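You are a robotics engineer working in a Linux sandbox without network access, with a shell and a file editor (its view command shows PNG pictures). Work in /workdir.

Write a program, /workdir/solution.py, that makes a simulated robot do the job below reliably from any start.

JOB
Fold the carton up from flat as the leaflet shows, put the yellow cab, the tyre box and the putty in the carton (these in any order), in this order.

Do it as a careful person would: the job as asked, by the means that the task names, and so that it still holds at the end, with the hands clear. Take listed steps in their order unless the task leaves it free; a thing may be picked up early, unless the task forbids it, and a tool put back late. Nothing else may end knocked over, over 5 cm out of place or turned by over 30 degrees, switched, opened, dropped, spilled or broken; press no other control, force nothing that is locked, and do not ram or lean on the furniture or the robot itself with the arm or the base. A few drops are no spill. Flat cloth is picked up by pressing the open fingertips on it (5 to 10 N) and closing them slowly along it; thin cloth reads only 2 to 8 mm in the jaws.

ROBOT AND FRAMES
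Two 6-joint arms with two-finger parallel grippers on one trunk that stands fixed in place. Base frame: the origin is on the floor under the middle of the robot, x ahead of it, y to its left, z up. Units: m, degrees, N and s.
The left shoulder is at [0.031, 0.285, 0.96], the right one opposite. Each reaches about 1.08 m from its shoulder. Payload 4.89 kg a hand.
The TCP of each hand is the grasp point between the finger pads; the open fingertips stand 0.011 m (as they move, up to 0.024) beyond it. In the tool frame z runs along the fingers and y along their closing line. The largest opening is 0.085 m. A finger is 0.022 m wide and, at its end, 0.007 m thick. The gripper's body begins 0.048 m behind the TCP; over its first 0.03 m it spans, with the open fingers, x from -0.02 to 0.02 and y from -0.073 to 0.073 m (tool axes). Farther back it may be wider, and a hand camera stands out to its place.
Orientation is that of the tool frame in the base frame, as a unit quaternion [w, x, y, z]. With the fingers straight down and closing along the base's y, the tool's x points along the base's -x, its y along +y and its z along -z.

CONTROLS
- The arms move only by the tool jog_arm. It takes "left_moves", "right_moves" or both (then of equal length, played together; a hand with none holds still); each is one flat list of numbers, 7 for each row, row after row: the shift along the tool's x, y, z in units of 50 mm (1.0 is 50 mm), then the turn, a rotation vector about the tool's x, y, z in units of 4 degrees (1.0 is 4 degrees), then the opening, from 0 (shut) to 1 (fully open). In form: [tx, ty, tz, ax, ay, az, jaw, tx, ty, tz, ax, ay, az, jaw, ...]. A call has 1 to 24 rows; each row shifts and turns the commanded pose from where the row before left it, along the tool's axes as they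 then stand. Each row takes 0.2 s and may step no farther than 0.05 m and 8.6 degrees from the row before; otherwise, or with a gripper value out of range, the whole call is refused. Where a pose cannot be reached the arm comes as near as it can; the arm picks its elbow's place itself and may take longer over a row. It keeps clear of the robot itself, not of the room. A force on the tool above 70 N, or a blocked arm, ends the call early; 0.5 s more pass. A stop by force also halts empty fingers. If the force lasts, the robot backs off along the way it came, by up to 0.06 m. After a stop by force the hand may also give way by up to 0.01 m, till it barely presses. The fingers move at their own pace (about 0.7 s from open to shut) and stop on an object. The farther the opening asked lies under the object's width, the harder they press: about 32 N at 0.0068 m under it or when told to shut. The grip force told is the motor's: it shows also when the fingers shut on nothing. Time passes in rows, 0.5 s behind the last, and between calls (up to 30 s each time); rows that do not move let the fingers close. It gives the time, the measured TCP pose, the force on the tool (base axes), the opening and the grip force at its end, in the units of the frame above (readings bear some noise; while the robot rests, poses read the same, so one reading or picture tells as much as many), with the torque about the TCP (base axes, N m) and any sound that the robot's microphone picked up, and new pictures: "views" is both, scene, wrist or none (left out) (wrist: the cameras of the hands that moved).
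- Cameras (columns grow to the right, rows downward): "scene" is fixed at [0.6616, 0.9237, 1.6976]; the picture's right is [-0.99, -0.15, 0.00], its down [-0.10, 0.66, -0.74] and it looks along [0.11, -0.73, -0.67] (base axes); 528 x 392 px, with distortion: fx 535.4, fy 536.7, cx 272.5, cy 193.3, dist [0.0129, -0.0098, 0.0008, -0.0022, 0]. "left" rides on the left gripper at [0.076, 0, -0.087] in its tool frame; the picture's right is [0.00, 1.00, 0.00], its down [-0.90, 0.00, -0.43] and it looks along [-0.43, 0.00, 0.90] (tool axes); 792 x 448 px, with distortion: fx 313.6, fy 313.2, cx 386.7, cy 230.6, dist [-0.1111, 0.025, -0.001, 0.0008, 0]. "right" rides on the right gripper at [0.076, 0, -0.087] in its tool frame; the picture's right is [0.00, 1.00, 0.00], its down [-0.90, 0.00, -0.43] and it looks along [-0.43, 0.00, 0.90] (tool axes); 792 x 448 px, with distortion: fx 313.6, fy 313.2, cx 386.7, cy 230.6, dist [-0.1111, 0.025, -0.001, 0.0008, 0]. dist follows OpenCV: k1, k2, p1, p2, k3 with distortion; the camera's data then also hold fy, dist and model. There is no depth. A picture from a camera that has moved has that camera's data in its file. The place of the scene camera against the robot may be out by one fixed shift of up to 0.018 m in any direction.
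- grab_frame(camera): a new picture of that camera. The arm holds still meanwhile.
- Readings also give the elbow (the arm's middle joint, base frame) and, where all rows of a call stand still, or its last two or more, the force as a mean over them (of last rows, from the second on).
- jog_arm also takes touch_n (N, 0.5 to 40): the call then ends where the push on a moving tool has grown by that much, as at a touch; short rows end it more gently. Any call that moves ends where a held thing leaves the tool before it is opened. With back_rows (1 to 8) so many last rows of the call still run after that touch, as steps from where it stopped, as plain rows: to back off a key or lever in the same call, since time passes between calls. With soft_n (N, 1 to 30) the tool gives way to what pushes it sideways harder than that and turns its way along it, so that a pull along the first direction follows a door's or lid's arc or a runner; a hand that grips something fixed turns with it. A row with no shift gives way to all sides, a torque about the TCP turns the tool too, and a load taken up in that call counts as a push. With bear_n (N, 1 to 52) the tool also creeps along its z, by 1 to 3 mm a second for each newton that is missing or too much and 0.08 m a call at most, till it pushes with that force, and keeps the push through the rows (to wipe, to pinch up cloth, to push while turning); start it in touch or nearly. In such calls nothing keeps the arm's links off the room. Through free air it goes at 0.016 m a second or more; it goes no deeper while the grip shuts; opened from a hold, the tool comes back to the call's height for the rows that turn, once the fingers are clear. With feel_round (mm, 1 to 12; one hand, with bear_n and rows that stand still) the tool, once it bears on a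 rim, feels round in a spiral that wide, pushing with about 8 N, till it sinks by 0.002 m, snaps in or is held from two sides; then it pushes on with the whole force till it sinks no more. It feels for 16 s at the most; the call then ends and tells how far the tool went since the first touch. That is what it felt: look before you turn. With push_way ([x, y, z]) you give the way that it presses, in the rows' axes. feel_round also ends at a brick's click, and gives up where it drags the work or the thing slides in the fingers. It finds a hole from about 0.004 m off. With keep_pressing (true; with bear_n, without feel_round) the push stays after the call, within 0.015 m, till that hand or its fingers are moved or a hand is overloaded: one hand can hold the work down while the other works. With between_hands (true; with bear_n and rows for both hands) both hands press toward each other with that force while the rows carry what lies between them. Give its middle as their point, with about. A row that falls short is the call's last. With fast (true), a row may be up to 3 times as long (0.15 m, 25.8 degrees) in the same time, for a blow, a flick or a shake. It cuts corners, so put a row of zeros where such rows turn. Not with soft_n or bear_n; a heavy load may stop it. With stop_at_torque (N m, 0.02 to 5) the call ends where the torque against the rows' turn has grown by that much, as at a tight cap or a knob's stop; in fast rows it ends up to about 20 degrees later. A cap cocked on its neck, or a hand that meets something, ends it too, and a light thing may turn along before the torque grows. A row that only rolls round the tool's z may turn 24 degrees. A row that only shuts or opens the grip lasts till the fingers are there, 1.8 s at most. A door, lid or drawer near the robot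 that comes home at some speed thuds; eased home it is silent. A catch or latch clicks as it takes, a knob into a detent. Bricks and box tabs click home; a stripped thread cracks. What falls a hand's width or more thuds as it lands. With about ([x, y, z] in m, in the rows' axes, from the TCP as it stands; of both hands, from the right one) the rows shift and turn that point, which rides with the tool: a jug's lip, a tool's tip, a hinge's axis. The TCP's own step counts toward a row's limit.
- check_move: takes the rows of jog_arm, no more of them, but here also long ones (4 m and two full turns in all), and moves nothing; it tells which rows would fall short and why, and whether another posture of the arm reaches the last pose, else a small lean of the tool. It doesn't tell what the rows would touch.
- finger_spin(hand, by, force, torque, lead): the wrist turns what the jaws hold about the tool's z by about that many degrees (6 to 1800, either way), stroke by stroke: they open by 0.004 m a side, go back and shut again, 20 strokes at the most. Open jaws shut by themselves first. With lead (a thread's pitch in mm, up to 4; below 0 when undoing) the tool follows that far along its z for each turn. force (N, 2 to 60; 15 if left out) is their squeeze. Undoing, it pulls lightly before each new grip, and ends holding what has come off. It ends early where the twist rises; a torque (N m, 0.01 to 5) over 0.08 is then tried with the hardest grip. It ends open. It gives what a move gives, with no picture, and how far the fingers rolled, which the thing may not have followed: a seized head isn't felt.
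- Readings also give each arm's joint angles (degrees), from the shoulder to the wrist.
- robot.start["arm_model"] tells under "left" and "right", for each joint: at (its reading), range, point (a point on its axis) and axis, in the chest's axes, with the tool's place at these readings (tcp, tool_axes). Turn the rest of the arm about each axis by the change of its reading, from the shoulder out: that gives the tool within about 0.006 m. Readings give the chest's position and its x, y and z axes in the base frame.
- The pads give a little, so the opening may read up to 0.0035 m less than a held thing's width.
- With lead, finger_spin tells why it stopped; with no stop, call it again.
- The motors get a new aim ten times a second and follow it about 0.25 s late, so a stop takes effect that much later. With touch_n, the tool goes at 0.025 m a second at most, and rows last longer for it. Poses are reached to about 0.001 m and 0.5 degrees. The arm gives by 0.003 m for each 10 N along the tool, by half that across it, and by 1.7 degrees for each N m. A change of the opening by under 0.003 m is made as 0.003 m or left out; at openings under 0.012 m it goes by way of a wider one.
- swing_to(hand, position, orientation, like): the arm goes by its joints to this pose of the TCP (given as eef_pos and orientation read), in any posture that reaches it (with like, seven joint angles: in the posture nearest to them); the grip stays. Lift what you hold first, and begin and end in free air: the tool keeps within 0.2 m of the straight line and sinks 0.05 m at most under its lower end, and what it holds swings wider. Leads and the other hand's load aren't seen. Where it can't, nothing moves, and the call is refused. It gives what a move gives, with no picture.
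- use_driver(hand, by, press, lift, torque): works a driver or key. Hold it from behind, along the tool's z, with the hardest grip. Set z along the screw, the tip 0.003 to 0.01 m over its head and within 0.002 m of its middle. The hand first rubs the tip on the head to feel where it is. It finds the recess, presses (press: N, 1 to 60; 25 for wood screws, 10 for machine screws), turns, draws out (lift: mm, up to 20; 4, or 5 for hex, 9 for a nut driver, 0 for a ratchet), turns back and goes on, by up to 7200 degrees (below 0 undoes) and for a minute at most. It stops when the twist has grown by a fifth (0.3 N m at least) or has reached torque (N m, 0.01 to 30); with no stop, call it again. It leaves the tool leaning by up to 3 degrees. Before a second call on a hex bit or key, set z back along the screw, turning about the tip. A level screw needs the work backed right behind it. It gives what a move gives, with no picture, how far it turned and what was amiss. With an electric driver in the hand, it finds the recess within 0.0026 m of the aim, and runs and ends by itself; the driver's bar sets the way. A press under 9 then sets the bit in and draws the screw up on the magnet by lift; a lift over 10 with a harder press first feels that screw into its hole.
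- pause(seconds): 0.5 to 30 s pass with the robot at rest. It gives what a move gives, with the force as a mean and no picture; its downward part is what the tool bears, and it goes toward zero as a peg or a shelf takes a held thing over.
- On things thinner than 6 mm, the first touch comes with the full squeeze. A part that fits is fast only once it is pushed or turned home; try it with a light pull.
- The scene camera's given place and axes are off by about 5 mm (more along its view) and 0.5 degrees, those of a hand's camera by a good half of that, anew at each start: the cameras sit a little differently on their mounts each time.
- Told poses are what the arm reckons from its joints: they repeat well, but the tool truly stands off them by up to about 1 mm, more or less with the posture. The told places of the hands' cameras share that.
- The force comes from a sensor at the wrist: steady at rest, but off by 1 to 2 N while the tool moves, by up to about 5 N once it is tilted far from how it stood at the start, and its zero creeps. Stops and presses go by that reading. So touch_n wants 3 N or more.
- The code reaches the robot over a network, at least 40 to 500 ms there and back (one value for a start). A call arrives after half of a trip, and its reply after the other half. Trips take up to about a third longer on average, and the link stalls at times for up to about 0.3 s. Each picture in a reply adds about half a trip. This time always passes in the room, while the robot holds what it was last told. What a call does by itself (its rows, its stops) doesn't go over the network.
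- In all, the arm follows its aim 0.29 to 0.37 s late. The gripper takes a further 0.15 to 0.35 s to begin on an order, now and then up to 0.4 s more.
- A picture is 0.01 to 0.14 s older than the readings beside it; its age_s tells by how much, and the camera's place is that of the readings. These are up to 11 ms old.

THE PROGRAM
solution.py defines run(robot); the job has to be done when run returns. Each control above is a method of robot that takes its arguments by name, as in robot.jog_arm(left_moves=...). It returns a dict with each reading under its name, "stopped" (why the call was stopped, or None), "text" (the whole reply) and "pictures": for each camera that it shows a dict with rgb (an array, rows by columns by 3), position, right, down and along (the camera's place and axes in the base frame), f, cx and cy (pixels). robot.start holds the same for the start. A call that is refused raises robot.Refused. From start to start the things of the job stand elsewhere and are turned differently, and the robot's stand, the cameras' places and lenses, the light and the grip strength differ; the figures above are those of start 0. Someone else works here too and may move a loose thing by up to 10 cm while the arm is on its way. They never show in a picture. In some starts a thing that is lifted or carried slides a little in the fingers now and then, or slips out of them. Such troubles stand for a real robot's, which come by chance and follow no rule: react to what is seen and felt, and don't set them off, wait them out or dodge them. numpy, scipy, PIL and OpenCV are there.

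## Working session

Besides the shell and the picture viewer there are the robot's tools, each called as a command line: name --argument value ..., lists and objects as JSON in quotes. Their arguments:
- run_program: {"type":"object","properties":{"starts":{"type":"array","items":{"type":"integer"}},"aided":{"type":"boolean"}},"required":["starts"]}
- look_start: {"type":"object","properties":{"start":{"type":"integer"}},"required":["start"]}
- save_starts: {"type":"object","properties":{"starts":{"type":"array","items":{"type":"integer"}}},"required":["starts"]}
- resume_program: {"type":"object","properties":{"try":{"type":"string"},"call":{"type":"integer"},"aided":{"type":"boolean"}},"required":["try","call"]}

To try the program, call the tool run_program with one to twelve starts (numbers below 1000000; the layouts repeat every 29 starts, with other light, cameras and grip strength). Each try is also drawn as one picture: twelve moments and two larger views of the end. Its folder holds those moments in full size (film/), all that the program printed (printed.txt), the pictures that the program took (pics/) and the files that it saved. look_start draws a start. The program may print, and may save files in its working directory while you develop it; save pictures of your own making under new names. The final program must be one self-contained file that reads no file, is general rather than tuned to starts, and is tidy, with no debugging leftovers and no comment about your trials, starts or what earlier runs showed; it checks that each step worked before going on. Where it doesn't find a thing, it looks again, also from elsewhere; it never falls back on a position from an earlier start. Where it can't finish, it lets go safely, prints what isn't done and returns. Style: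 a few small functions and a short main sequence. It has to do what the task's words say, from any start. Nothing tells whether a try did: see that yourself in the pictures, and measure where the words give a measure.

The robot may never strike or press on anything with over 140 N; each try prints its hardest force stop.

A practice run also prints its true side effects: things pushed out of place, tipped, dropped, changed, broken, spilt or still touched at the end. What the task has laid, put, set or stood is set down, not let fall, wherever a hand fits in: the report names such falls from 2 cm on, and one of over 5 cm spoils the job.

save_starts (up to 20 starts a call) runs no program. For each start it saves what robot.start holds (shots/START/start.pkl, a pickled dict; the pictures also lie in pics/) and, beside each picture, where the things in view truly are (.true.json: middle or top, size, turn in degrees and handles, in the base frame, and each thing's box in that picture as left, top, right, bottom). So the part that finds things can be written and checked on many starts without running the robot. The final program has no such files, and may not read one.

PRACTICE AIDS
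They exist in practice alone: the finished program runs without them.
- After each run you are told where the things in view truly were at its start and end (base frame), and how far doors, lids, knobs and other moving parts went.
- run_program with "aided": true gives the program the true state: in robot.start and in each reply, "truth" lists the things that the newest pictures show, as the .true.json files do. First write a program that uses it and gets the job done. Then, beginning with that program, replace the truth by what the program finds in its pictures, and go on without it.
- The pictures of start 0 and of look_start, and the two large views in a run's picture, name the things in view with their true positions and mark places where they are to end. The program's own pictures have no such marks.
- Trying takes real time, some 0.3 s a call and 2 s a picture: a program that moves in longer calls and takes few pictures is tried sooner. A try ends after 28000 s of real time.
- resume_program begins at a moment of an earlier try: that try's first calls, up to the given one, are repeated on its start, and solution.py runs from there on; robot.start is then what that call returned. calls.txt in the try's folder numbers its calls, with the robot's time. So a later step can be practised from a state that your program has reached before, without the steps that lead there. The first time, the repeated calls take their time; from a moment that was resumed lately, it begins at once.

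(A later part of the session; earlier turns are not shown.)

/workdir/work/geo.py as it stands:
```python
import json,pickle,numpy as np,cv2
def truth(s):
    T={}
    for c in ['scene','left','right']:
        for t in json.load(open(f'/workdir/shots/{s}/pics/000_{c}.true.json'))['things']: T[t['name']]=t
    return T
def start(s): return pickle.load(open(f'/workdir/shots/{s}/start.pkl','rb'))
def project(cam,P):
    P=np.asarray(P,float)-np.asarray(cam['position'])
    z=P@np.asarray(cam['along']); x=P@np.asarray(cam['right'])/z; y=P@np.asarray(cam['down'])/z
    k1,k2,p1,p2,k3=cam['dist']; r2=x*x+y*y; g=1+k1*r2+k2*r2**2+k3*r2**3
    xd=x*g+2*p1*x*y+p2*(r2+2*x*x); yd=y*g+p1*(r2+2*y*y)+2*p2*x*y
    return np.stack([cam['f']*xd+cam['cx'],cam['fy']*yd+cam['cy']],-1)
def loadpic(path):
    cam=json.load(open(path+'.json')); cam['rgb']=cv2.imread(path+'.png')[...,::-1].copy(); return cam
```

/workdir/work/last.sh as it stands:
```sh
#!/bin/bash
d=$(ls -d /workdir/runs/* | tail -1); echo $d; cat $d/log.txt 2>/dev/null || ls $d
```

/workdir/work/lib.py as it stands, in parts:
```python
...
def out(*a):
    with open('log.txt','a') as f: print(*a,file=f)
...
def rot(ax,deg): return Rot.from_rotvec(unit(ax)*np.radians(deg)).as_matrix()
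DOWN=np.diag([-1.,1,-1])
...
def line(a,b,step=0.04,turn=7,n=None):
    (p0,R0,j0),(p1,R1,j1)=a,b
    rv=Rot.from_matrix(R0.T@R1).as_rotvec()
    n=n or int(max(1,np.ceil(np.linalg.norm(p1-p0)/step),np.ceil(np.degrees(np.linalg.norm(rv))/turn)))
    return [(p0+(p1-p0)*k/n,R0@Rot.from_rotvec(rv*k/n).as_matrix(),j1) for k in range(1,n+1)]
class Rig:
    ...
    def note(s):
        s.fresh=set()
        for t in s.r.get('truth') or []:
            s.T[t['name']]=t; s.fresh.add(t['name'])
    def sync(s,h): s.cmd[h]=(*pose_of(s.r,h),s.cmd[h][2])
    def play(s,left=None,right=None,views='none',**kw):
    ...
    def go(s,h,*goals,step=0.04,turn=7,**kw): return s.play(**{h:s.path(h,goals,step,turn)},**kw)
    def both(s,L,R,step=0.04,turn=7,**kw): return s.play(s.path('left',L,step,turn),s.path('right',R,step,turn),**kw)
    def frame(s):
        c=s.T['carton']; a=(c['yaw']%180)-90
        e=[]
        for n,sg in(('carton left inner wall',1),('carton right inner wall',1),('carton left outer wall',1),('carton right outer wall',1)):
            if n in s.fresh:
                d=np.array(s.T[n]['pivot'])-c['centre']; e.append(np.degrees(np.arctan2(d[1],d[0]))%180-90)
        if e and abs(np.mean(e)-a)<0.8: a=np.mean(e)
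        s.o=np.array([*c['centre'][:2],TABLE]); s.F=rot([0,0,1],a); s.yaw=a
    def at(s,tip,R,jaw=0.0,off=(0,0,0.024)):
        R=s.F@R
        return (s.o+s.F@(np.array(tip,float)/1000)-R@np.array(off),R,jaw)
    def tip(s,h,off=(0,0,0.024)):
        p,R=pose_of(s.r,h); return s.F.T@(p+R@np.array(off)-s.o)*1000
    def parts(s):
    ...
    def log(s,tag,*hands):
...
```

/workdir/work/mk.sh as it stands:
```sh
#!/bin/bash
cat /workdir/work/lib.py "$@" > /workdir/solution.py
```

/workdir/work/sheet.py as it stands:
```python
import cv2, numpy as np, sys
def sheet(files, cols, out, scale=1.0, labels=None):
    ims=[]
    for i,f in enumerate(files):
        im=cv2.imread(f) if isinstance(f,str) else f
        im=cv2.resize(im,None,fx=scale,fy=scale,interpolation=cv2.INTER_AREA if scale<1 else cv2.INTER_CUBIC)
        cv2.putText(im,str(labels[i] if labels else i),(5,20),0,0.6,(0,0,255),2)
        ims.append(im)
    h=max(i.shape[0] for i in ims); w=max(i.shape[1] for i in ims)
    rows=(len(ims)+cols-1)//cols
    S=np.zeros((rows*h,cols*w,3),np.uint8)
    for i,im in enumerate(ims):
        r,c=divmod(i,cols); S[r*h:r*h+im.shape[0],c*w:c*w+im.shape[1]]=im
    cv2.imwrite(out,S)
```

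resume_program --try "runs/004_start9" --call 9 --aided true

```text
start 9: the program ran to its end; ended at 45 s after 9 calls; force stops 0; side effects: spares is still touched; picture: runs/007_start9/film.png
truly, at the start (base frame, m): carton middle [0.761, 0.04, 0.741], turned -85.0 degrees; yellow cab middle [0.935, -0.376, 0.767], turned 93.0 degrees; carton inside top [0.765, 0.04, 0.743], turned -85.0 degrees; tyre box middle [0.698, -0.318, 0.758], turned -69.0 degrees; putty middle [0.895, -0.157, 0.759], turned 13.0 degrees; carton left front ear middle [0.653, 0.166, 0.741], turned to 0.0 degrees (shut 90.0, open 0.0); carton front wall middle [0.663, 0.031, 0.741], turned to 0.0 degrees (shut 90.0, open 0.0); carton right front ear middle [0.676, -0.103, 0.741], turned to 0.0 degrees (shut 90.0, open 0.0); carton right inner wall middle [0.778, -0.169, 0.741], turned to 0.0 degrees (shut 90.0, open 0.0); carton left wall top middle [0.747, 0.214, 0.741], turned to 0.0 degrees (shut 90.0, open 0.0); carton left outer wall middle [0.749, 0.179, 0.741], turned to 0.0 degrees (shut 90.0, open 0.0); carton left inner wall middle [0.744, 0.248, 0.741], turned to 0.0 degrees (shut 90.0, open 0.0); carton right wall top middle [0.775, -0.135, 0.741], turned to 0.0 degrees (shut 90.0, open 0.0); carton right outer wall middle [0.772, -0.1, 0.741], turned to 0.0 degrees (shut 90.0, open 0.0)
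truly, at the end (base frame, m): carton middle [0.765, 0.044, 0.741], turned -87.0 degrees; yellow cab middle [0.935, -0.376, 0.767], turned 93.0 degrees; carton inside top [0.769, 0.044, 0.743], turned -87.0 degrees; tyre box middle [0.698, -0.318, 0.758], turned -69.0 degrees; putty middle [0.895, -0.157, 0.759], turned 13.0 degrees; carton front wall middle [0.667, 0.038, 0.742], turned to 0.8 degrees (shut 90.0, open 0.0); carton right outer wall middle [0.773, -0.096, 0.742], turned to 0.0 degrees (shut 90.0, open 0.0); carton back wall middle [0.863, 0.05, 0.742], turned to 0.0 degrees (shut 90.0, open 0.0); carton left front ear middle [0.66, 0.173, 0.742], turned to 0.0 degrees (shut 90.0, open 0.0); carton right back ear middle [0.87, -0.085, 0.742], turned to 0.0 degrees (shut 90.0, open 0.0); carton left outer wall middle [0.756, 0.184, 0.742], turned to 0.0 degrees (shut 90.0, open 0.0); carton right front ear middle [0.676, -0.096, 0.742], turned to 0.0 degrees (shut 90.0, open 0.0); carton left wall top middle [0.754, 0.219, 0.742], turned to 0.0 degrees (shut 90.0, open 0.0); carton right inner wall middle [0.777, -0.165, 0.742], turned to -0.0 degrees (shut 90.0, open 0.0); carton left inner wall middle [0.752, 0.253, 0.742], turned to -0.0 degrees (shut 90.0, open 0.0); carton left back ear middle [0.853, 0.185, 0.742], turned to 0.0 degrees (shut 90.0, open 0.0)
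truly, parts that move: carton left front ear turns from 90 (shut) to 0 (open) degrees: 0 at the start, 0 to 0 on the way, 0 at the end; carton front wall turns from 90 (shut) to 0 (open) degrees: 0 at the start, 0 to 3.9 on the way, 0.8 at the end; carton right front ear turns from 90 (shut) to 0 (open) degrees: 0 at the start, 0 to 0 on the way, 0 at the end; carton right inner wall turns from 90 (shut) to 0 (open) degrees: 0 at the start, 0 to 0 on the way, -0 at the end; carton left wall top turns from 90 (shut) to 0 (open) degrees: 0 at the start, 0 to 0 on the way, 0 at the end; carton left outer wall turns from 90 (shut) to 0 (open) degrees: 0 at the start, 0 to 0 on the way, 0 at the end; carton left inner wall turns from 90 (shut) to 0 (open) degrees: 0 at the start, 0 to 0 on the way, -0 at the end; carton right wall top turns from 90 (shut) to 0 (open) degrees: 0 at the start, 0 to 0 on the way, -0 at the end
```

```bash
/workdir/work/last.sh
```

```text
/workdir/runs/007_start9
[1] bear t=23.7 | R tip [ 20.1 -49.6   6. ] F [-2.9 -8.9 23.2] w 0.0
      C [0. 0. 1.] yaw 0 tilt 0 L1=0 L2=0 R1=0 R2=-0 R3=-0 eLB=0 eLF=0 eRB=0 eRF=0 wB=0 wF=0
[-136.2354   49.5479    0.4957]
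[3] low t=30.1 | L tip [-92.6  49.5  -7.9] F [-0.9 -0.1  0.2] w 85.0 STOP stopped in row 7 (left hand): the force on the tool changed 
      C [0. 0. 1.] yaw 0 tilt 0 L1=0 L2=0 L3=-0 R1=0 R2=-0 R3=-0 eLF=0 eRB=0 eRF=0 wB=0 wF=0
[-128.938    49.269     0.5957]
[4] preload t=32.8 | L tip [-85.3  49.2  -7.8] F [-2.1  1.   0.4] w 85.0 | R tip [ 20.1 -49.5   5.7] F [-0.5 -8.1 22.7] w 0.0
      C [0. 0. 1.] yaw 0 tilt 0 L1=0 L2=0 L3=-0 R1=0 R3=-0 eLB=0 eLF=0 eRB=0 eRF=0 wB=0 wF=0
[-127.4049   49.5068    5.3359]
[5] lift 0 t=35.2 | L tip [-83.7  49.3  -3. ] F [-4.1  1.1 -2.4] w 85.0 | R tip [ 20.5 -49.2   5.6] F [ 0.1 -7.8 22.8] w 0.0
      C [1. 1. 1.] yaw -1 tilt 0 L1=0 L2=0 L3=-0 R1=0 R3=-0 eLB=0 eLF=0 eRB=0 eRF=0 wB=0 wF=4
[-115.4624   49.0154   12.3795]
[6] lift 1 t=37.4 | L tip [-71.9  49.3   3.8] F [-0.9  0.1 -0.7] w 85.0 | R tip [ 20.7 -48.9   5.9] F [-0.1 -7.8 23. ] w 0.0
      C [1. 1. 1.] yaw -1 tilt 0 L1=0 L2=0 L3=-0 R1=0 R3=-0 eLB=0 eLF=0 eRB=0 eRF=0 wB=0 wF=1
[-108.0559   48.9607   18.8154]
[7] lift 2 t=39.8 | L tip [-64.4  48.9  10.3] F [-0.2  0.  -1.1] w 85.0 | R tip [ 20.7 -48.9   5.9] F [ 0.2 -7.7 22.6] w 0.0
      C [1. 1. 1.] yaw -1 tilt 0 L1=0 L2=0 L3=-0 R1=0 R3=-0 eLB=0 eLF=0 eRB=0 eRF=0 wB=0 wF=1
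[-100.4526   48.7619   25.5154]
[8] lift 3 t=42.0 | L tip [-56.8  48.7  17. ] F [-1.  -0.  -0.9] w 85.0 | R tip [ 20.7 -48.8   5.9] F [ 0.1 -7.5 22.7] w 0.0
      C [1. 1. 1.] yaw -1 tilt 0 L1=0 L2=0 L3=-0 R1=0 R3=-0 eLB=0 eLF=0 eRB=0 eRF=0 wB=0 wF=1
[-95.5566  48.5405  31.2154]
[9] lift 4 t=44.3 | L tip [-51.9  48.5  22.7] F [-0.9  0.3 -1.3] w 85.0 | R tip [ 20.7 -48.8   5.9] F [ 0.3 -7.3 22.7] w 0.0
      C [1. 1. 1.] yaw -1 tilt 0 L1=0 L2=0 L3=-0 R1=0 R3=-0 eLB=0 eLF=0 eRB=0 eRF=0 wB=0 wF=1
```

```bash
cd /workdir/work; cat >> lib.py <<'E'
def brief(g,tag,h,*keys):
    P=g.parts(); c=g.T['carton']
    out(f"[{g.n}] {tag}: F {np.round(g.F.T@np.array(g.r[h+'_ft_force']),1)} "+' '.join(f'{k}={P.get(k)}' for k in keys)+f" C {np.round(g.F.T@(np.array(c['centre'])-g.o)*1000)} yaw {c['yaw']%180-90-g.yaw:.0f} tilt {c['tilt']}"+(' STOP '+g.r['stopped'][:80] if g.r['stopped'] else ''))
E
cat > e1.py <<'E'
def run(robot):
    g=Rig(robot); g.frame()
    R=rot([0,1,0],-45)@rot([0,0,1],-90)@DOWN; off=(0,0.007,0.024)
    g.go('left',g.at([-150,60,50],DOWN),g.at([-260,40,60],R,0,off))
    p,Rr,j=g.cmd['right']; g.sync('right'); p,Rr,j=g.cmd['right']
    g.go('right',(p+g.F@[-0.07,0,0],Rr,j),step=0.006,bear_n=15,keep_pressing=True,views='both'); g.log('drag','left','right')
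    g.frame()
    def P(a,r=55):
        a=np.radians(a); return g.at([-66.5-r*np.cos(a)-1.5*np.sin(a),40,1.5+r*np.sin(a)-1.5*np.cos(a)],R,0,off)
    g.go('left',g.at([-160,40,-25],R,0,off),P(-22)); brief(g,'under','left','wF')
    last=-22
    for a in (-12,-8,-4,0,5,10,20,30,45,60,75,90,75,60,45,30,90,105,120,105,90,75,60):
        g.play(left=[P(b) for b in np.linspace(last,a,int(abs(a-last)/4)+2)[1:]]+[P(a)]*2); last=a; brief(g,'a%d'%a,'left','wF','eLF','eRF')
    g.play(left=[P(60)],views='both')
E
./mk.sh e1.py
```

```text
(no output)
```

resume_program --try "runs/004_start9" --call 9 --aided true

```text
start 9: the program ran to its end; ended at 85 s after 27 calls; force stops 0; side effects: spares is still touched; picture: runs/008_start9/film.png
truly, at the start (base frame, m): carton middle [0.761, 0.04, 0.741], turned -85.0 degrees; yellow cab middle [0.935, -0.376, 0.767], turned 93.0 degrees; carton inside top [0.765, 0.04, 0.743], turned -85.0 degrees; tyre box middle [0.698, -0.318, 0.758], turned -69.0 degrees; putty middle [0.895, -0.157, 0.759], turned 13.0 degrees; carton left front ear middle [0.653, 0.166, 0.741], turned to 0.0 degrees (shut 90.0, open 0.0); carton front wall middle [0.663, 0.031, 0.741], turned to 0.0 degrees (shut 90.0, open 0.0); carton right front ear middle [0.676, -0.103, 0.741], turned to 0.0 degrees (shut 90.0, open 0.0); carton right inner wall middle [0.778, -0.169, 0.741], turned to 0.0 degrees (shut 90.0, open 0.0); carton left wall top middle [0.747, 0.214, 0.741], turned to 0.0 degrees (shut 90.0, open 0.0); carton left outer wall middle [0.749, 0.179, 0.741], turned to 0.0 degrees (shut 90.0, open 0.0); carton left inner wall middle [0.744, 0.248, 0.741], turned to 0.0 degrees (shut 90.0, open 0.0); carton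 right wall top middle [0.775, -0.135, 0.741], turned to 0.0 degrees (shut 90.0, open 0.0); carton right outer wall middle [0.772, -0.1, 0.741], turned to 0.0 degrees (shut 90.0, open 0.0)
truly, at the end (base frame, m): carton middle [0.705, 0.043, 0.741], turned -90.0 degrees; yellow cab middle [0.935, -0.376, 0.767], turned 93.0 degrees; carton inside top [0.709, 0.043, 0.743], turned -90.0 degrees; tyre box middle [0.698, -0.318, 0.758], turned -69.0 degrees; putty middle [0.895, -0.157, 0.759], turned 13.0 degrees; carton front wall middle [0.623, 0.043, 0.769], turned to 61.4 degrees (shut 90.0, open 0.0); carton right outer wall middle [0.705, -0.097, 0.742], turned to 0.0 degrees (shut 90.0, open 0.0); carton back wall middle [0.803, 0.042, 0.742], turned to 0.3 degrees (shut 90.0, open 0.0); carton left front ear middle [0.624, 0.177, 0.768], turned to 0.0 degrees (shut 90.0, open 0.0); carton right back ear middle [0.802, -0.092, 0.742], turned to 0.0 degrees (shut 90.0, open 0.0); carton right front ear middle [0.624, -0.092, 0.768], turned to 0.0 degrees (shut 90.0, open 0.0); carton right inner wall middle [0.705, -0.167, 0.742], turned to -0.0 degrees (shut 90.0, open 0.0); carton left outer wall middle [0.705, 0.183, 0.742], turned to 0.0 degrees (shut 90.0, open 0.0); carton left wall top middle [0.705, 0.217, 0.742], turned to -0.0 degrees (shut 90.0, open 0.0); carton left inner wall middle [0.705, 0.252, 0.742], turned to -0.0 degrees (shut 90.0, open 0.0); carton left back ear middle [0.802, 0.177, 0.742], turned to 0.0 degrees (shut 90.0, open 0.0)
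truly, parts that move: carton left front ear turns from 90 (shut) to 0 (open) degrees: 0 at the start, 0 to 0 on the way, 0 at the end; carton front wall turns from 90 (shut) to 0 (open) degrees: 0 at the start, 0 to 116.4 on the way, 61.4 at the end; carton right front ear turns from 90 (shut) to 0 (open) degrees: 0 at the start, 0 to 0 on the way, 0 at the end; carton right inner wall turns from 90 (shut) to 0 (open) degrees: 0 at the start, 0 to 0 on the way, -0 at the end; carton left wall top turns from 90 (shut) to 0 (open) degrees: 0 at the start, 0 to 0 on the way, -0 at the end; carton left outer wall turns from 90 (shut) to 0 (open) degrees: 0 at the start, 0 to 0 on the way, 0 at the end; carton left inner wall turns from 90 (shut) to 0 (open) degrees: 0 at the start, 0 to 0 on the way, -0 at the end; carton right wall top turns from 90 (shut) to 0 (open) degrees: 0 at the start, 0 to 0 on the way, -0 at the end
```

```bash
/workdir/work/last.sh
```

```text
/workdir/runs/008_start9
[2] drag t=29.5 | L tip [-264.9   39.5   54.1] F [-0.1 -0.7 -1.5] w 0.0 | R tip [-47.1 -48.8   6.2] F [ 8.5 -2.  16.2] w 0.0
      C [-59.   3.   1.] yaw -3 tilt 0 L1=0 L2=0 R1=0 R2=0 R3=0 eLB=0 eLF=0 eRB=0 eRF=0 wB=0 wF=0
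[3] under: F [-2.1 -0.6 -2.3] wF=0.1 C [0. 0. 1.] yaw 0 tilt 0
[4] a-12: F [-1.5 -0.6 -3.5] wF=5.0 eLF=0.0 eRF=0.0 C [0. 0. 1.] yaw 0 tilt 0
[5] a-8: F [-1.2 -1.6 -4.6] wF=7.3 eLF=0.0 eRF=0.0 C [-1.  0.  1.] yaw 0 tilt 0
[6] a-4: F [-1.7 -0.7 -4.6] wF=10.0 eLF=0.0 eRF=0.0 C [-1.  0.  2.] yaw 0 tilt 0
[7] a0: F [-2.3 -0.7 -5.6] wF=12.8 eLF=0.0 eRF=0.0 C [-1.  0.  2.] yaw 0 tilt 0
[8] a5: F [-2.1 -0.9 -6.1] wF=15.5 eLF=0.0 eRF=0.0 C [-1.  0.  2.] yaw 0 tilt 0
[9] a10: F [-1.6 -1.1 -6.2] wF=19.8 eLF=0.0 eRF=0.0 C [-1.  0.  2.] yaw 0 tilt 0
[10] a20: F [-1.7 -0.3 -6.4] wF=27.6 eLF=0.0 eRF=0.0 C [-1.  0.  2.] yaw 0 tilt 0
[11] a30: F [-3.6  0.  -5. ] wF=36.1 eLF=0.0 eRF=0.0 C [-1.  0.  2.] yaw 0 tilt 0
[12] a45: F [-3.4 -0.8 -4.6] wF=47.8 eLF=0.0 eRF=0.0 C [0. 0. 2.] yaw -1 tilt 0
[13] a60: F [-4.7  0.3 -3.3] wF=60.7 eLF=0.0 eRF=0.0 C [0. 0. 1.] yaw -1 tilt 0
[14] a75: F [-3.9 -0.5 -4.7] wF=74.1 eLF=0.0 eRF=0.0 C [0. 0. 2.] yaw -1 tilt 0
[15] a90: F [-3.8 -1.9 -3.1] wF=87.2 eLF=0.0 eRF=0.0 C [0. 0. 1.] yaw -1 tilt 0
[16] a75: F [-2.1  0.4 -2.1] wF=74.2 eLF=0.0 eRF=0.0 C [0. 0. 1.] yaw -1 tilt 0
[17] a60: F [-1.  -1.7 -2.2] wF=60.6 eLF=0.0 eRF=0.0 C [0. 0. 1.] yaw -1 tilt 0
[18] a45: F [-0.1 -0.7 -1.3] wF=48.2 eLF=0.0 eRF=0.0 C [0. 0. 1.] yaw -1 tilt 0
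[19] a30: F [-0.7 -0.6 -1.1] wF=44.0 eLF=0.0 eRF=0.0 C [0. 0. 1.] yaw -1 tilt 0
[20] a90: F [-4.3 -2.9 -1.9] wF=87.0 eLF=0.0 eRF=0.0 C [0. 1. 1.] yaw -1 tilt 0
[21] a105: F [-4.4 -1.  -0.5] wF=101.5 eLF=0.0 eRF=0.0 C [0. 1. 1.] yaw -1 tilt 0
[22] a120: F [-3.6 -2.1  0.9] wF=116.4 eLF=0.0 eRF=0.0 C [0. 1. 1.] yaw -1 tilt 0
[23] a105: F [-2.   0.2 -0.7] wF=102.2 eLF=0.0 eRF=0.0 C [0. 1. 1.] yaw -1 tilt 0
[24] a90: F [-1.4 -1.1 -2.5] wF=87.5 eLF=0.0 eRF=0.0 C [0. 1. 1.] yaw -1 tilt 0
[25] a75: F [-1.4 -1.1 -1.4] wF=74.3 eLF=0.0 eRF=0.0 C [0. 1. 1.] yaw -1 tilt 0
[26] a60: F [-0.5 -1.2 -1.9] wF=61.4 eLF=0.0 eRF=0.0 C [0. 1. 1.] yaw -1 tilt 0
```

```bash
cd /workdir/work; tail -3 ../runs/008_start9/calls.txt; cat > e1.py <<'E'
def run(robot):
    g=Rig(robot); g.frame()
    RH=rot([1,0,0],30)@rot([0,0,1],90)@DOWN
    R=rot([0,1,0],-45)@rot([0,0,1],-90)@DOWN; off=(0,0.007,0.024)
    def P(a,r=52):
        R=rot([1,0,0],-20*np.clip((a-60)/60,0,1))@rot([0,1,0],-45+40*np.clip((a-60)/80,0,1))@rot([0,0,1],-90)@DOWN
        a=np.radians(a); return g.at([-66.5-r*np.cos(a)-1.5*np.sin(a),50,1.5+r*np.sin(a)-1.5*np.cos(a)],R,0,off)
    g.play(left=[P(b) for b in (55,50,45,40,35,30,30,30)]); brief(g,'free','left','wF')
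    g.go('right',g.at([15,-50,20],RH),g.at([45,-50,20],RH),g.at([45,-50,6.5],RH))
    g.play(right=[g.cmd['right']]*6,bear_n=20,keep_pressing=True); brief(g,'hold','right','wF')
    last=30
    for a in (120,135,30,150,30,-1,165,30,175,-1,30,-1):
        if a<0:
            g.r=robot.pause(seconds=10); g.note(); brief(g,'pause','left','wF'); continue
        g.play(left=[P(b) for b in np.linspace(last,a,int(abs(a-last)/6)+2)[1:]]+[P(a)]*2,views='both' if a==175 else 'none'); last=a; brief(g,'a%d'%a,'left','wF','eLF','eRF')
E
./mk.sh e1.py
```

```text
34 80.6 s jog_arm
35 82.8 s jog_arm
36 84.0 s jog_arm
```

resume_program --try "runs/008_start9" --call 36 --aided true

```text
start 9: the program ran to its end; ended at 177 s after 19 calls; force stops 0; side effects: spares is still touched; picture: runs/009_start9/film.png
truly, at the start (base frame, m): carton middle [0.761, 0.04, 0.741], turned -85.0 degrees; yellow cab middle [0.935, -0.376, 0.767], turned 93.0 degrees; carton inside top [0.765, 0.04, 0.743], turned -85.0 degrees; tyre box middle [0.698, -0.318, 0.758], turned -69.0 degrees; putty middle [0.895, -0.157, 0.759], turned 13.0 degrees; carton left front ear middle [0.653, 0.166, 0.741], turned to 0.0 degrees (shut 90.0, open 0.0); carton front wall middle [0.663, 0.031, 0.741], turned to 0.0 degrees (shut 90.0, open 0.0); carton right front ear middle [0.676, -0.103, 0.741], turned to 0.0 degrees (shut 90.0, open 0.0); carton right inner wall middle [0.778, -0.169, 0.741], turned to 0.0 degrees (shut 90.0, open 0.0); carton left wall top middle [0.747, 0.214, 0.741], turned to 0.0 degrees (shut 90.0, open 0.0); carton left outer wall middle [0.749, 0.179, 0.741], turned to 0.0 degrees (shut 90.0, open 0.0); carton left inner wall middle [0.744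, 0.248, 0.741], turned to 0.0 degrees (shut 90.0, open 0.0); carton right wall top middle [0.775, -0.135, 0.741], turned to 0.0 degrees (shut 90.0, open 0.0); carton right outer wall middle [0.772, -0.1, 0.741], turned to 0.0 degrees (shut 90.0, open 0.0)
truly, at the end (base frame, m): carton middle [0.712, 0.045, 0.741], turned -92.0 degrees; yellow cab middle [0.935, -0.376, 0.767], turned 93.0 degrees; carton inside top [0.716, 0.045, 0.743], turned -92.0 degrees; putty middle [0.895, -0.157, 0.759], turned 13.0 degrees; carton back wall middle [0.81, 0.042, 0.742], turned to 0.3 degrees (shut 90.0, open 0.0); carton right outer wall middle [0.707, -0.095, 0.742], turned to 0.0 degrees (shut 90.0, open 0.0); carton front wall middle [0.649, 0.047, 0.773], turned to 96.5 degrees (shut 90.0, open 0.0); carton right back ear middle [0.804, -0.093, 0.742], turned to 0.0 degrees (shut 90.0, open 0.0); carton left front ear middle [0.633, 0.174, 0.774], turned to -44.9 degrees (shut 90.0, open 0.0); carton right front ear middle [0.624, -0.078, 0.774], turned to -44.9 degrees (shut 90.0, open 0.0); carton right inner wall middle [0.705, -0.164, 0.742], turned to -0.0 degrees (shut 90.0, open 0.0); carton left outer wall middle [0.717, 0.185, 0.742], turned to 0.0 degrees (shut 90.0, open 0.0); carton left wall top middle [0.718, 0.22, 0.742], turned to -0.0 degrees (shut 90.0, open 0.0); carton left back ear middle [0.814, 0.176, 0.742], turned to 0.0 degrees (shut 90.0, open 0.0); carton left inner wall middle [0.72, 0.254, 0.742], turned to -0.0 degrees (shut 90.0, open 0.0); leaflet middle [1.084, 0.14, 0.873], turned -70.0 degrees
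truly, parts that move: carton left front ear turns from 90 (shut) to 0 (open) degrees: 0 at the start, -78.6 to 0 on the way, -44.9 at the end; carton front wall turns from 90 (shut) to 0 (open) degrees: 0 at the start, 0 to 161.2 on the way, 96.5 at the end; carton right front ear turns from 90 (shut) to 0 (open) degrees: 0 at the start, -78.6 to 0 on the way, -44.9 at the end; carton right inner wall turns from 90 (shut) to 0 (open) degrees: 0 at the start, 0 to 0 on the way, -0 at the end; carton left wall top turns from 90 (shut) to 0 (open) degrees: 0 at the start, 0 to 0 on the way, -0 at the end; carton left outer wall turns from 90 (shut) to 0 (open) degrees: 0 at the start, 0 to 0 on the way, 0 at the end; carton left inner wall turns from 90 (shut) to 0 (open) degrees: 0 at the start, 0 to 0 on the way, -0 at the end; carton right wall top turns from 90 (shut) to 0 (open) degrees: 0 at the start, 0 to 0 on the way, -0 at the end
```

```bash
/workdir/work/last.sh
```

```text
/workdir/runs/009_start9
[1] free: F [-0.4 -0.1 -1.4] wF=61.4 C [0. 0. 1.] yaw 0 tilt 0
[3] hold: F [-7.7 -3.  22.7] wF=61.3 C [2. 0. 1.] yaw 0 tilt 0
[4] a120: F [-4.1 -1.4  1.8] wF=111.9 eLF=0.0 eRF=0.0 C [5. 1. 1.] yaw -1 tilt 0
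[5] a135: F [-4.1 -2.   3.6] wF=126.5 eLF=0.0 eRF=0.0 C [6. 1. 1.] yaw -2 tilt 0
[6] a30: F [-0.4 -0.4 -0.8] wF=68.4 eLF=0.0 eRF=0.0 C [6. 1. 1.] yaw -2 tilt 0
[7] a150: F [-6.1 -0.4  9.2] wF=139.6 eLF=-9.3 eRF=-9.3 C [6. 1. 1.] yaw -2 tilt 0
[8] a30: F [-0.1 -0.9 -1.5] wF=76.0 eLF=-1.0 eRF=-1.0 C [6. 1. 1.] yaw -2 tilt 0
[8] pause: F [-0.4 -0.7 -1.4] wF=76.0 C [7. 2. 1.] yaw -2 tilt 0
[10] a165: F [-3.8 -2.2 12.4] wF=156.4 eLF=-62.1 eRF=-62.1 C [7. 2. 1.] yaw -2 tilt 0
[12] a30: F [-0.3 -0.6 -1.4] wF=86.5 eLF=-29.4 eRF=-29.4 C [7. 2. 1.] yaw -2 tilt 0
[14] a175: F [-9.  -0.8 25. ] wF=161.2 eLF=-77.7 eRF=-77.7 C [7. 2. 1.] yaw -2 tilt 0
[14] pause: F [-8.6 -1.  24.9] wF=161.2 C [7. 2. 1.] yaw -2 tilt 0
[16] a30: F [-0.5 -0.5 -1.8] wF=96.5 eLF=-44.9 eRF=-44.9 C [7. 2. 1.] yaw -2 tilt 0
[16] pause: F [-0.5 -0.6 -1.7] wF=96.5 C [7. 2. 1.] yaw -2 tilt 0
```

```bash
cd /workdir/work; python3 - <<'E'
s=open('e1.py').read()
s=s.replace("(120,135,30,150,30,-1,165,30,175,-1,30,-1)","(138,60,138,60,138,-5,60,138,-15,60,138,-30,70)").replace("pause(seconds=10)","pause(seconds=-a)").replace("/6)+2","/9)+2").replace("g.play(left=[P(b) for b in (55,50,45,40,35,30,30,30)])","g.play(left=[P(b) for b in (55,50)])").replace("last=30","last=50")
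open('e1.py','w').write(s)
E
./mk.sh e1.py
```

```text
(no output)
```

resume_program --try "runs/008_start9" --call 36 --aided true

```text
start 9: the program ran to its end; ended at 176 s after 16 calls; force stops 0; side effects: spares is still touched; picture: runs/010_start9/film.png
truly, at the start (base frame, m): carton middle [0.761, 0.04, 0.741], turned -85.0 degrees; yellow cab middle [0.935, -0.376, 0.767], turned 93.0 degrees; carton inside top [0.765, 0.04, 0.743], turned -85.0 degrees; tyre box middle [0.698, -0.318, 0.758], turned -69.0 degrees; putty middle [0.895, -0.157, 0.759], turned 13.0 degrees; carton left front ear middle [0.653, 0.166, 0.741], turned to 0.0 degrees (shut 90.0, open 0.0); carton front wall middle [0.663, 0.031, 0.741], turned to 0.0 degrees (shut 90.0, open 0.0); carton right front ear middle [0.676, -0.103, 0.741], turned to 0.0 degrees (shut 90.0, open 0.0); carton right inner wall middle [0.778, -0.169, 0.741], turned to 0.0 degrees (shut 90.0, open 0.0); carton left wall top middle [0.747, 0.214, 0.741], turned to 0.0 degrees (shut 90.0, open 0.0); carton left outer wall middle [0.749, 0.179, 0.741], turned to 0.0 degrees (shut 90.0, open 0.0); carton left inner wall middle [0.744, 0.248, 0.741], turned to 0.0 degrees (shut 90.0, open 0.0); carton right wall top middle [0.775, -0.135, 0.741], turned to 0.0 degrees (shut 90.0, open 0.0); carton right outer wall middle [0.772, -0.1, 0.741], turned to 0.0 degrees (shut 90.0, open 0.0)
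truly, at the end (base frame, m): carton middle [0.713, 0.045, 0.741], turned -93.0 degrees; yellow cab middle [0.935, -0.376, 0.767], turned 93.0 degrees; carton inside top [0.717, 0.045, 0.743], turned -93.0 degrees; putty middle [0.895, -0.157, 0.759], turned 13.0 degrees; carton front wall middle [0.639, 0.049, 0.772], turned to 76.1 degrees (shut 90.0, open 0.0); carton back wall middle [0.811, 0.041, 0.742], turned to 0.3 degrees (shut 90.0, open 0.0); carton right outer wall middle [0.706, -0.094, 0.742], turned to 0.0 degrees (shut 90.0, open 0.0); carton right back ear middle [0.803, -0.094, 0.742], turned to 0.0 degrees (shut 90.0, open 0.0); carton left front ear middle [0.645, 0.183, 0.771], turned to 0.0 degrees (shut 90.0, open 0.0); carton right front ear middle [0.633, -0.086, 0.771], turned to 0.0 degrees (shut 90.0, open 0.0); carton right inner wall middle [0.703, -0.164, 0.742], turned to -0.0 degrees (shut 90.0, open 0.0); carton left outer wall middle [0.719, 0.185, 0.742], turned to 0.0 degrees (shut 90.0, open 0.0); carton left wall top middle [0.721, 0.22, 0.742], turned to -0.0 degrees (shut 90.0, open 0.0); carton left back ear middle [0.815, 0.176, 0.742], turned to 0.0 degrees (shut 90.0, open 0.0); carton left inner wall middle [0.722, 0.254, 0.742], turned to -0.0 degrees (shut 90.0, open 0.0); leaflet middle [1.084, 0.14, 0.873], turned -70.0 degrees
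truly, parts that move: carton left front ear turns from 90 (shut) to 0 (open) degrees: 0 at the start, 0 to 0 on the way, 0 at the end; carton front wall turns from 90 (shut) to 0 (open) degrees: 0 at the start, 0 to 129.4 on the way, 76.1 at the end; carton right front ear turns from 90 (shut) to 0 (open) degrees: 0 at the start, 0 to 0 on the way, 0 at the end; carton right inner wall turns from 90 (shut) to 0 (open) degrees: 0 at the start, 0 to 0 on the way, -0 at the end; carton left wall top turns from 90 (shut) to 0 (open) degrees: 0 at the start, 0 to 0 on the way, -0 at the end; carton left outer wall turns from 90 (shut) to 0 (open) degrees: 0 at the start, 0 to 0 on the way, 0 at the end; carton left inner wall turns from 90 (shut) to 0 (open) degrees: 0 at the start, 0 to 0 on the way, -0 at the end; carton right wall top turns from 90 (shut) to 0 (open) degrees: 0 at the start, 0 to 0 on the way, 0 at the end
```

```bash
/workdir/work/last.sh
```

```text
/workdir/runs/010_start9
[1] free: F [-1.  -1.1 -1.2] wF=61.4 C [0. 0. 1.] yaw 0 tilt 0
[3] hold: F [-7.  -3.1 21.1] wF=61.2 C [2. 0. 1.] yaw 0 tilt 0
[4] a138: F [-3.5 -1.5  3. ] wF=128.8 eLF=0.0 eRF=0.0 C [6. 2. 1.] yaw -2 tilt 0
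[5] a60: F [-0.6 -0.8 -1.5] wF=68.3 eLF=0.0 eRF=0.0 C [6. 2. 1.] yaw -2 tilt 0
[6] a138: F [-4.2 -1.4  3. ] wF=129.4 eLF=0.0 eRF=0.0 C [6. 2. 1.] yaw -2 tilt 0
[7] a60: F [-0.5 -0.7 -1.6] wF=71.8 eLF=0.0 eRF=0.0 C [6. 2. 1.] yaw -2 tilt 0
[8] a138: F [-3.5 -1.2  3.3] wF=129.3 eLF=0.0 eRF=0.0 C [7. 2. 1.] yaw -2 tilt 0
[8] pause: F [-3.5 -1.3  3.1] wF=129.3 C [7. 2. 1.] yaw -2 tilt 0
[9] a60: F [-0.9 -0.7 -1.5] wF=76.1 eLF=0.0 eRF=0.0 C [7. 2. 1.] yaw -2 tilt 0
[10] a138: F [-4.8 -1.8  2.3] wF=128.9 eLF=0.0 eRF=0.0 C [7. 2. 1.] yaw -2 tilt 0
[10] pause: F [-4.3 -1.3  2.5] wF=128.9 C [7. 2. 1.] yaw -2 tilt 0
[11] a60: F [-0.4 -0.2 -0.8] wF=76.1 eLF=0.0 eRF=0.0 C [7. 2. 1.] yaw -2 tilt 0
[12] a138: F [-3.8 -1.5  3. ] wF=128.8 eLF=0.0 eRF=0.0 C [7. 2. 1.] yaw -3 tilt 0
[12] pause: F [-3.4 -0.6  3. ] wF=128.8 C [8. 2. 1.] yaw -3 tilt 0
[13] a70: F [-0.5 -0.2 -1.2] wF=76.1 eLF=0.0 eRF=0.0 C [8. 2. 1.] yaw -3 tilt 0
```

```bash
cd /workdir/work; cat > top.py <<'E'
from geo import *
from sheet import *
def topview(cam,x0=0.45,x1=1.3,y0=-0.55,y1=0.7,res=0.004,z=0.74):
    X,Y=np.meshgrid(np.arange(x1,x0,-res),np.arange(y1,y0,-res),indexing='ij')
    P=np.stack([X,Y,X*0+z],-1); px=project(cam,P).astype(np.float32)
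    return cv2.remap(cam['rgb'][...,::-1].copy(),px[...,0],px[...,1],cv2.INTER_LINEAR)
if __name__=='__main__':
    ims=[]
    for s in range(29):
        im=topview(start(s)['pictures']['scene'])
        for x in (0.6,0.7,1.0): cv2.line(im,(0,int((1.3-x)/0.004)),(400,int((1.3-x)/0.004)),(255,255,0),1)
        for y in (0,0.2): cv2.line(im,(int((0.7-y)/0.004),0),(int((0.7-y)/0.004),400),(255,255,0),1)
        ims.append(im)
    sheet(ims,6,'v.png')
E
python3 top.py
```

```text
(no output)
```

View /workdir/work/v.png

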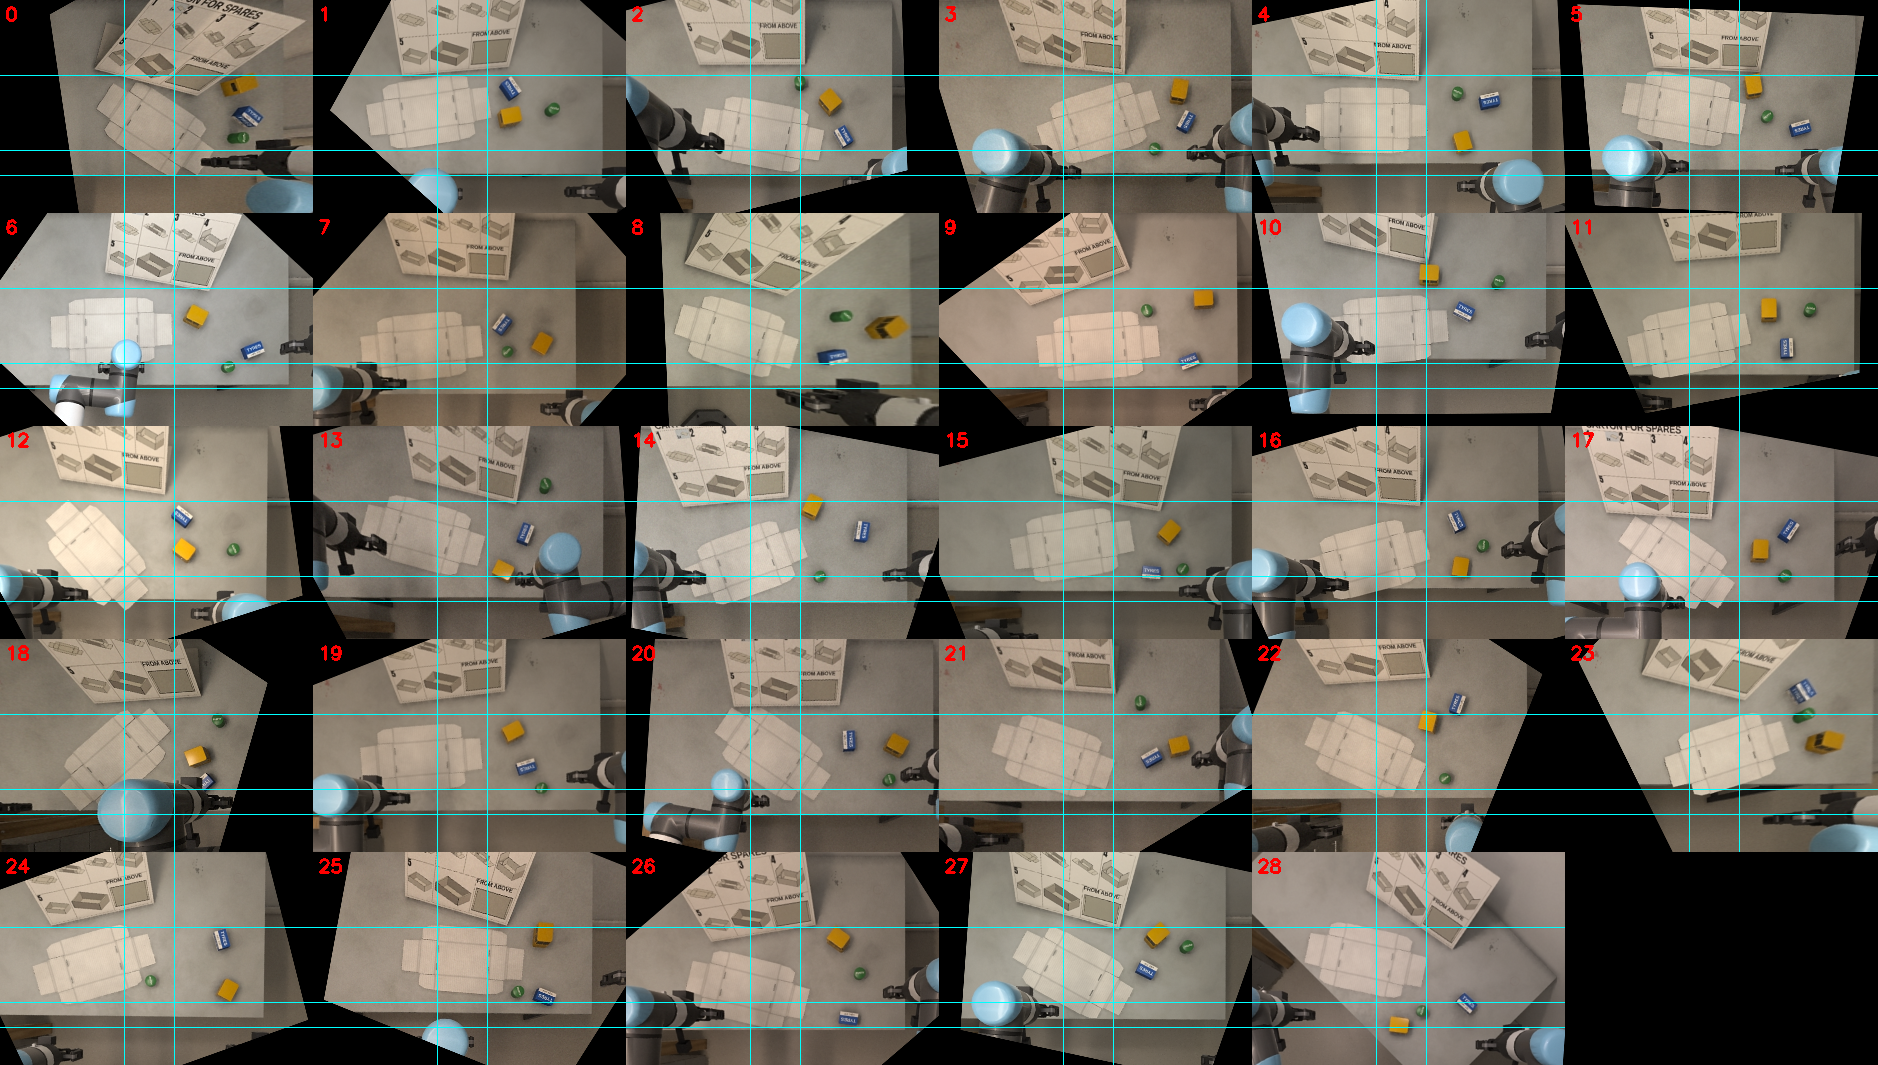

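```bash
cd /workdir/work; cat > e1.py <<'E'
def run(robot):
    g=Rig(robot); g.frame(); off=(0,0,0.011)
    RH=rot([1,0,0],25)@DOWN
    def st(tag): out(tag,'tip',g.tip('left',off).round(1),'T',g.r['left_ft_torque']); brief(g,tag,'left')
    g.both([g.at([0,0,60],DOWN,1.0,off),g.at([0,0,10],DOWN,1.0,off)],[g.at([-50,-250,200],RH)],views='both'); st('pre')
    g.go('left',g.at([0,0,-3],DOWN,1.0,off),touch_n=4,step=0.003); st('touch')
    g.play(left=[g.cmd['left']]*4,bear_n=8); st('bear')
    z=g.tip('left',off)[2]
    g.go('left',g.at([0,60,z],DOWN,1.0,off),step=0.008,bear_n=8); st('y60'); z=g.tip('left',off)[2]
    g.go('left',g.at([-40,60,z],DOWN,1.0,off),step=0.008,bear_n=8); st('x-40'); z=g.tip('left',off)[2]
    g.go('left',g.at([-40,60,z],rot([0,0,1],-30)@DOWN,1.0,off),turn=3,bear_n=8); st('rot-30'); z=g.tip('left',off)[2]
    g.go('left',g.at([-40,60,z],DOWN,1.0,off),turn=3,bear_n=3); st('rot0 light'); z=g.tip('left',off)[2]
    g.go('right',g.at([-40,-80,40],RH),g.at([-40,-80,10],RH))
    g.play(right=[g.cmd['right']]*12,bear_n=35,keep_pressing=True); brief(g,'hold','right')
    for y in (75,90):
        g.go('left',g.at([-40,y,z],DOWN,1.0,off),step=0.003,bear_n=10); st('slide'); z=g.tip('left',off)[2]
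E
./mk.sh e1.py
```

```text
(no output)
```

run_program --starts '[9]' --aided true

```text
start 9: the program ran to its end; ended at 30 s after 11 calls; force stops 0; side effects: spares is still touched; spares right side is still touched; picture: runs/011_start9/film.png
truly, at the start (base frame, m): carton middle [0.761, 0.04, 0.741], turned -85.0 degrees; yellow cab middle [0.935, -0.376, 0.767], turned 93.0 degrees; carton inside top [0.765, 0.04, 0.743], turned -85.0 degrees; tyre box middle [0.698, -0.318, 0.758], turned -69.0 degrees; putty middle [0.895, -0.157, 0.759], turned 13.0 degrees; carton left front ear middle [0.653, 0.166, 0.741], turned to 0.0 degrees (shut 90.0, open 0.0); carton front wall middle [0.663, 0.031, 0.741], turned to 0.0 degrees (shut 90.0, open 0.0); carton right front ear middle [0.676, -0.103, 0.741], turned to 0.0 degrees (shut 90.0, open 0.0); carton right inner wall middle [0.778, -0.169, 0.741], turned to 0.0 degrees (shut 90.0, open 0.0); carton left wall top middle [0.747, 0.214, 0.741], turned to 0.0 degrees (shut 90.0, open 0.0); carton left outer wall middle [0.749, 0.179, 0.741], turned to 0.0 degrees (shut 90.0, open 0.0); carton left inner wall middle [0.744, 0.248, 0.741], turned to 0.0 degrees (shut 90.0, open 0.0); carton right wall top middle [0.775, -0.135, 0.741], turned to 0.0 degrees (shut 90.0, open 0.0); carton right outer wall middle [0.772, -0.1, 0.741], turned to 0.0 degrees (shut 90.0, open 0.0)
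truly, at the end (base frame, m): carton middle [0.719, 0.093, 0.741], turned -84.0 degrees; yellow cab middle [0.935, -0.376, 0.767], turned 93.0 degrees; carton inside top [0.723, 0.093, 0.743], turned -84.0 degrees; putty middle [0.895, -0.157, 0.759], turned 13.0 degrees; carton right outer wall middle [0.733, -0.047, 0.741], turned to -0.0 degrees (shut 90.0, open 0.0); carton right wall top middle [0.736, -0.081, 0.741], turned to 0.2 degrees (shut 90.0, open 0.0); carton right inner wall middle [0.74, -0.115, 0.742], turned to -0.0 degrees (shut 90.0, open 0.0); carton right front ear middle [0.636, -0.051, 0.742], turned to 0.0 degrees (shut 90.0, open 0.0); carton right back ear middle [0.829, -0.032, 0.742], turned to 0.0 degrees (shut 90.0, open 0.0); carton front wall middle [0.621, 0.083, 0.742], turned to 0.0 degrees (shut 90.0, open 0.0); carton back wall middle [0.817, 0.102, 0.742], turned to 0.0 degrees (shut 90.0, open 0.0); carton left outer wall middle [0.705, 0.232, 0.742], turned to 0.0 degrees (shut 90.0, open 0.0); carton left front ear middle [0.609, 0.217, 0.742], turned to 0.0 degrees (shut 90.0, open 0.0); carton left wall top middle [0.702, 0.267, 0.742], turned to 0.0 degrees (shut 90.0, open 0.0); carton left back ear middle [0.802, 0.236, 0.742], turned to 0.0 degrees (shut 90.0, open 0.0); carton left inner wall middle [0.698, 0.301, 0.742], turned to -0.0 degrees (shut 90.0, open 0.0)
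truly, parts that move: carton left front ear turns from 90 (shut) to 0 (open) degrees: 0 at the start, 0 to 0 on the way, 0 at the end; carton front wall turns from 90 (shut) to 0 (open) degrees: 0 at the start, 0 to 0 on the way, 0 at the end; carton right front ear turns from 90 (shut) to 0 (open) degrees: 0 at the start, 0 to 0 on the way, 0 at the end; carton right inner wall turns from 90 (shut) to 0 (open) degrees: 0 at the start, 0 to 0 on the way, -0 at the end; carton left wall top turns from 90 (shut) to 0 (open) degrees: 0 at the start, 0 to 0 on the way, 0 at the end; carton left outer wall turns from 90 (shut) to 0 (open) degrees: 0 at the start, 0 to 0 on the way, 0 at the end; carton left inner wall turns from 90 (shut) to 0 (open) degrees: 0 at the start, 0 to 0 on the way, -0 at the end; carton right wall top turns from 90 (shut) to 0 (open) degrees: 0 at the start, 0 to 0.2 on the way, 0.2 at the end
```

```bash
/workdir/work/last.sh
```

```text
/workdir/runs/011_start9
pre tip [ 0.2 -0.2 10.2] T [-0.01, -0.14, 0.02]
[1] pre: F [-0.9  0.3 -0.5]  C [0. 0. 1.] yaw 0 tilt 0
touch tip [-0.   0.   2.8] T [-0.05, -0.12, 0.0]
[2] touch: F [-0.9  0.4  0.8]  C [-0. -1.  1.] yaw 0 tilt 0 STOP stopped in row 5 (left hand): the force on the tool changed by as much as was as
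bear tip [-0.  -0.1  2.5] T [0.0, -0.08, 0.0]
[3] bear: F [-3.3  1.6  8.2]  C [-0. -1.  1.] yaw 0 tilt 0
y60 tip [ 0.5 57.9  2.3] T [-0.4, -0.14, 0.01]
[4] y60: F [-1.  -2.8  9.2]  C [ 1. 48.  1.] yaw -1 tilt 0
x-40 tip [-38.   61.6   2.3] T [-0.15, -0.06, 0.04]
[5] x-40: F [3.  0.3 7.3]  C [-36.  52.   1.] yaw 0 tilt 0
rot-30 tip [-40.8  60.8   2. ] T [0.03, -0.18, 0.24]
[6] rot-30: F [-1.1  1.9  8.3]  C [-35.  52.   1.] yaw -1 tilt 0
rot0 light tip [-40.8  59.2   2.8] T [0.11, -0.08, -0.08]
[7] rot0 light: F [0.8 0.3 3.8]  C [-38.  53.   1.] yaw 0 tilt 0
[9] hold: F [ -5.1 -13.6  32.2]  C [-38.  54.   1.] yaw 1 tilt 0
slide tip [-40.6  71.8   1.6] T [-0.37, -0.19, -0.02]
[10] slide: F [-2.  -5.4  9.1]  C [-37.  55.   1.] yaw 1 tilt 0
slide tip [-40.2  89.6   2.7] T [-0.44, -0.12, 0.02]
[11] slide: F [-1.1 -5.5 10.3]  C [-37.  56.   1.] yaw 1 tilt 0
```

```bash
cd /workdir/work; python3 - <<'E'
from top import *
ims=[]
for s,c in ((9,'left'),(9,'right'),(10,'left'),(23,'left'),(28,'left'),(28,'right')):
    im=topview(start(s)['pictures'][c],0.5,1.0,-0.4,0.55,0.001)
    for x in (0.6,0.7): cv2.line(im,(0,int((1.0-x)/0.001+.5)),(40,int((1.0-x)/0.001+.5)),(255,255,0),1)
    ims.append(im)
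    if s==9: print(im[370:415,700:720].mean(axis=(1,2)).round())
sheet(ims,2,'v.png')
E
```

```text
[135. 135. 135. 135. 134. 133. 133. 132. 132. 132. 132. 132. 131. 131.
 131. 131. 131. 132. 132. 132. 133. 133. 132. 132. 132. 132. 133. 133.
 130. 125. 109.  93.  77.  71.  69.  70.  70.  68.  60.  49.  38.  33.
  32.  31.  31.]
[201. 200. 200. 200. 201. 201. 201. 200. 200. 200. 199. 200. 198. 197.
 197. 197. 198. 198. 197. 197. 198. 198. 199. 199. 199. 199. 197. 197.
 197. 196. 196. 192. 181. 159. 129. 101.  97.  98.  99.  98.  94.  76.
  61.  56.  57.]
```

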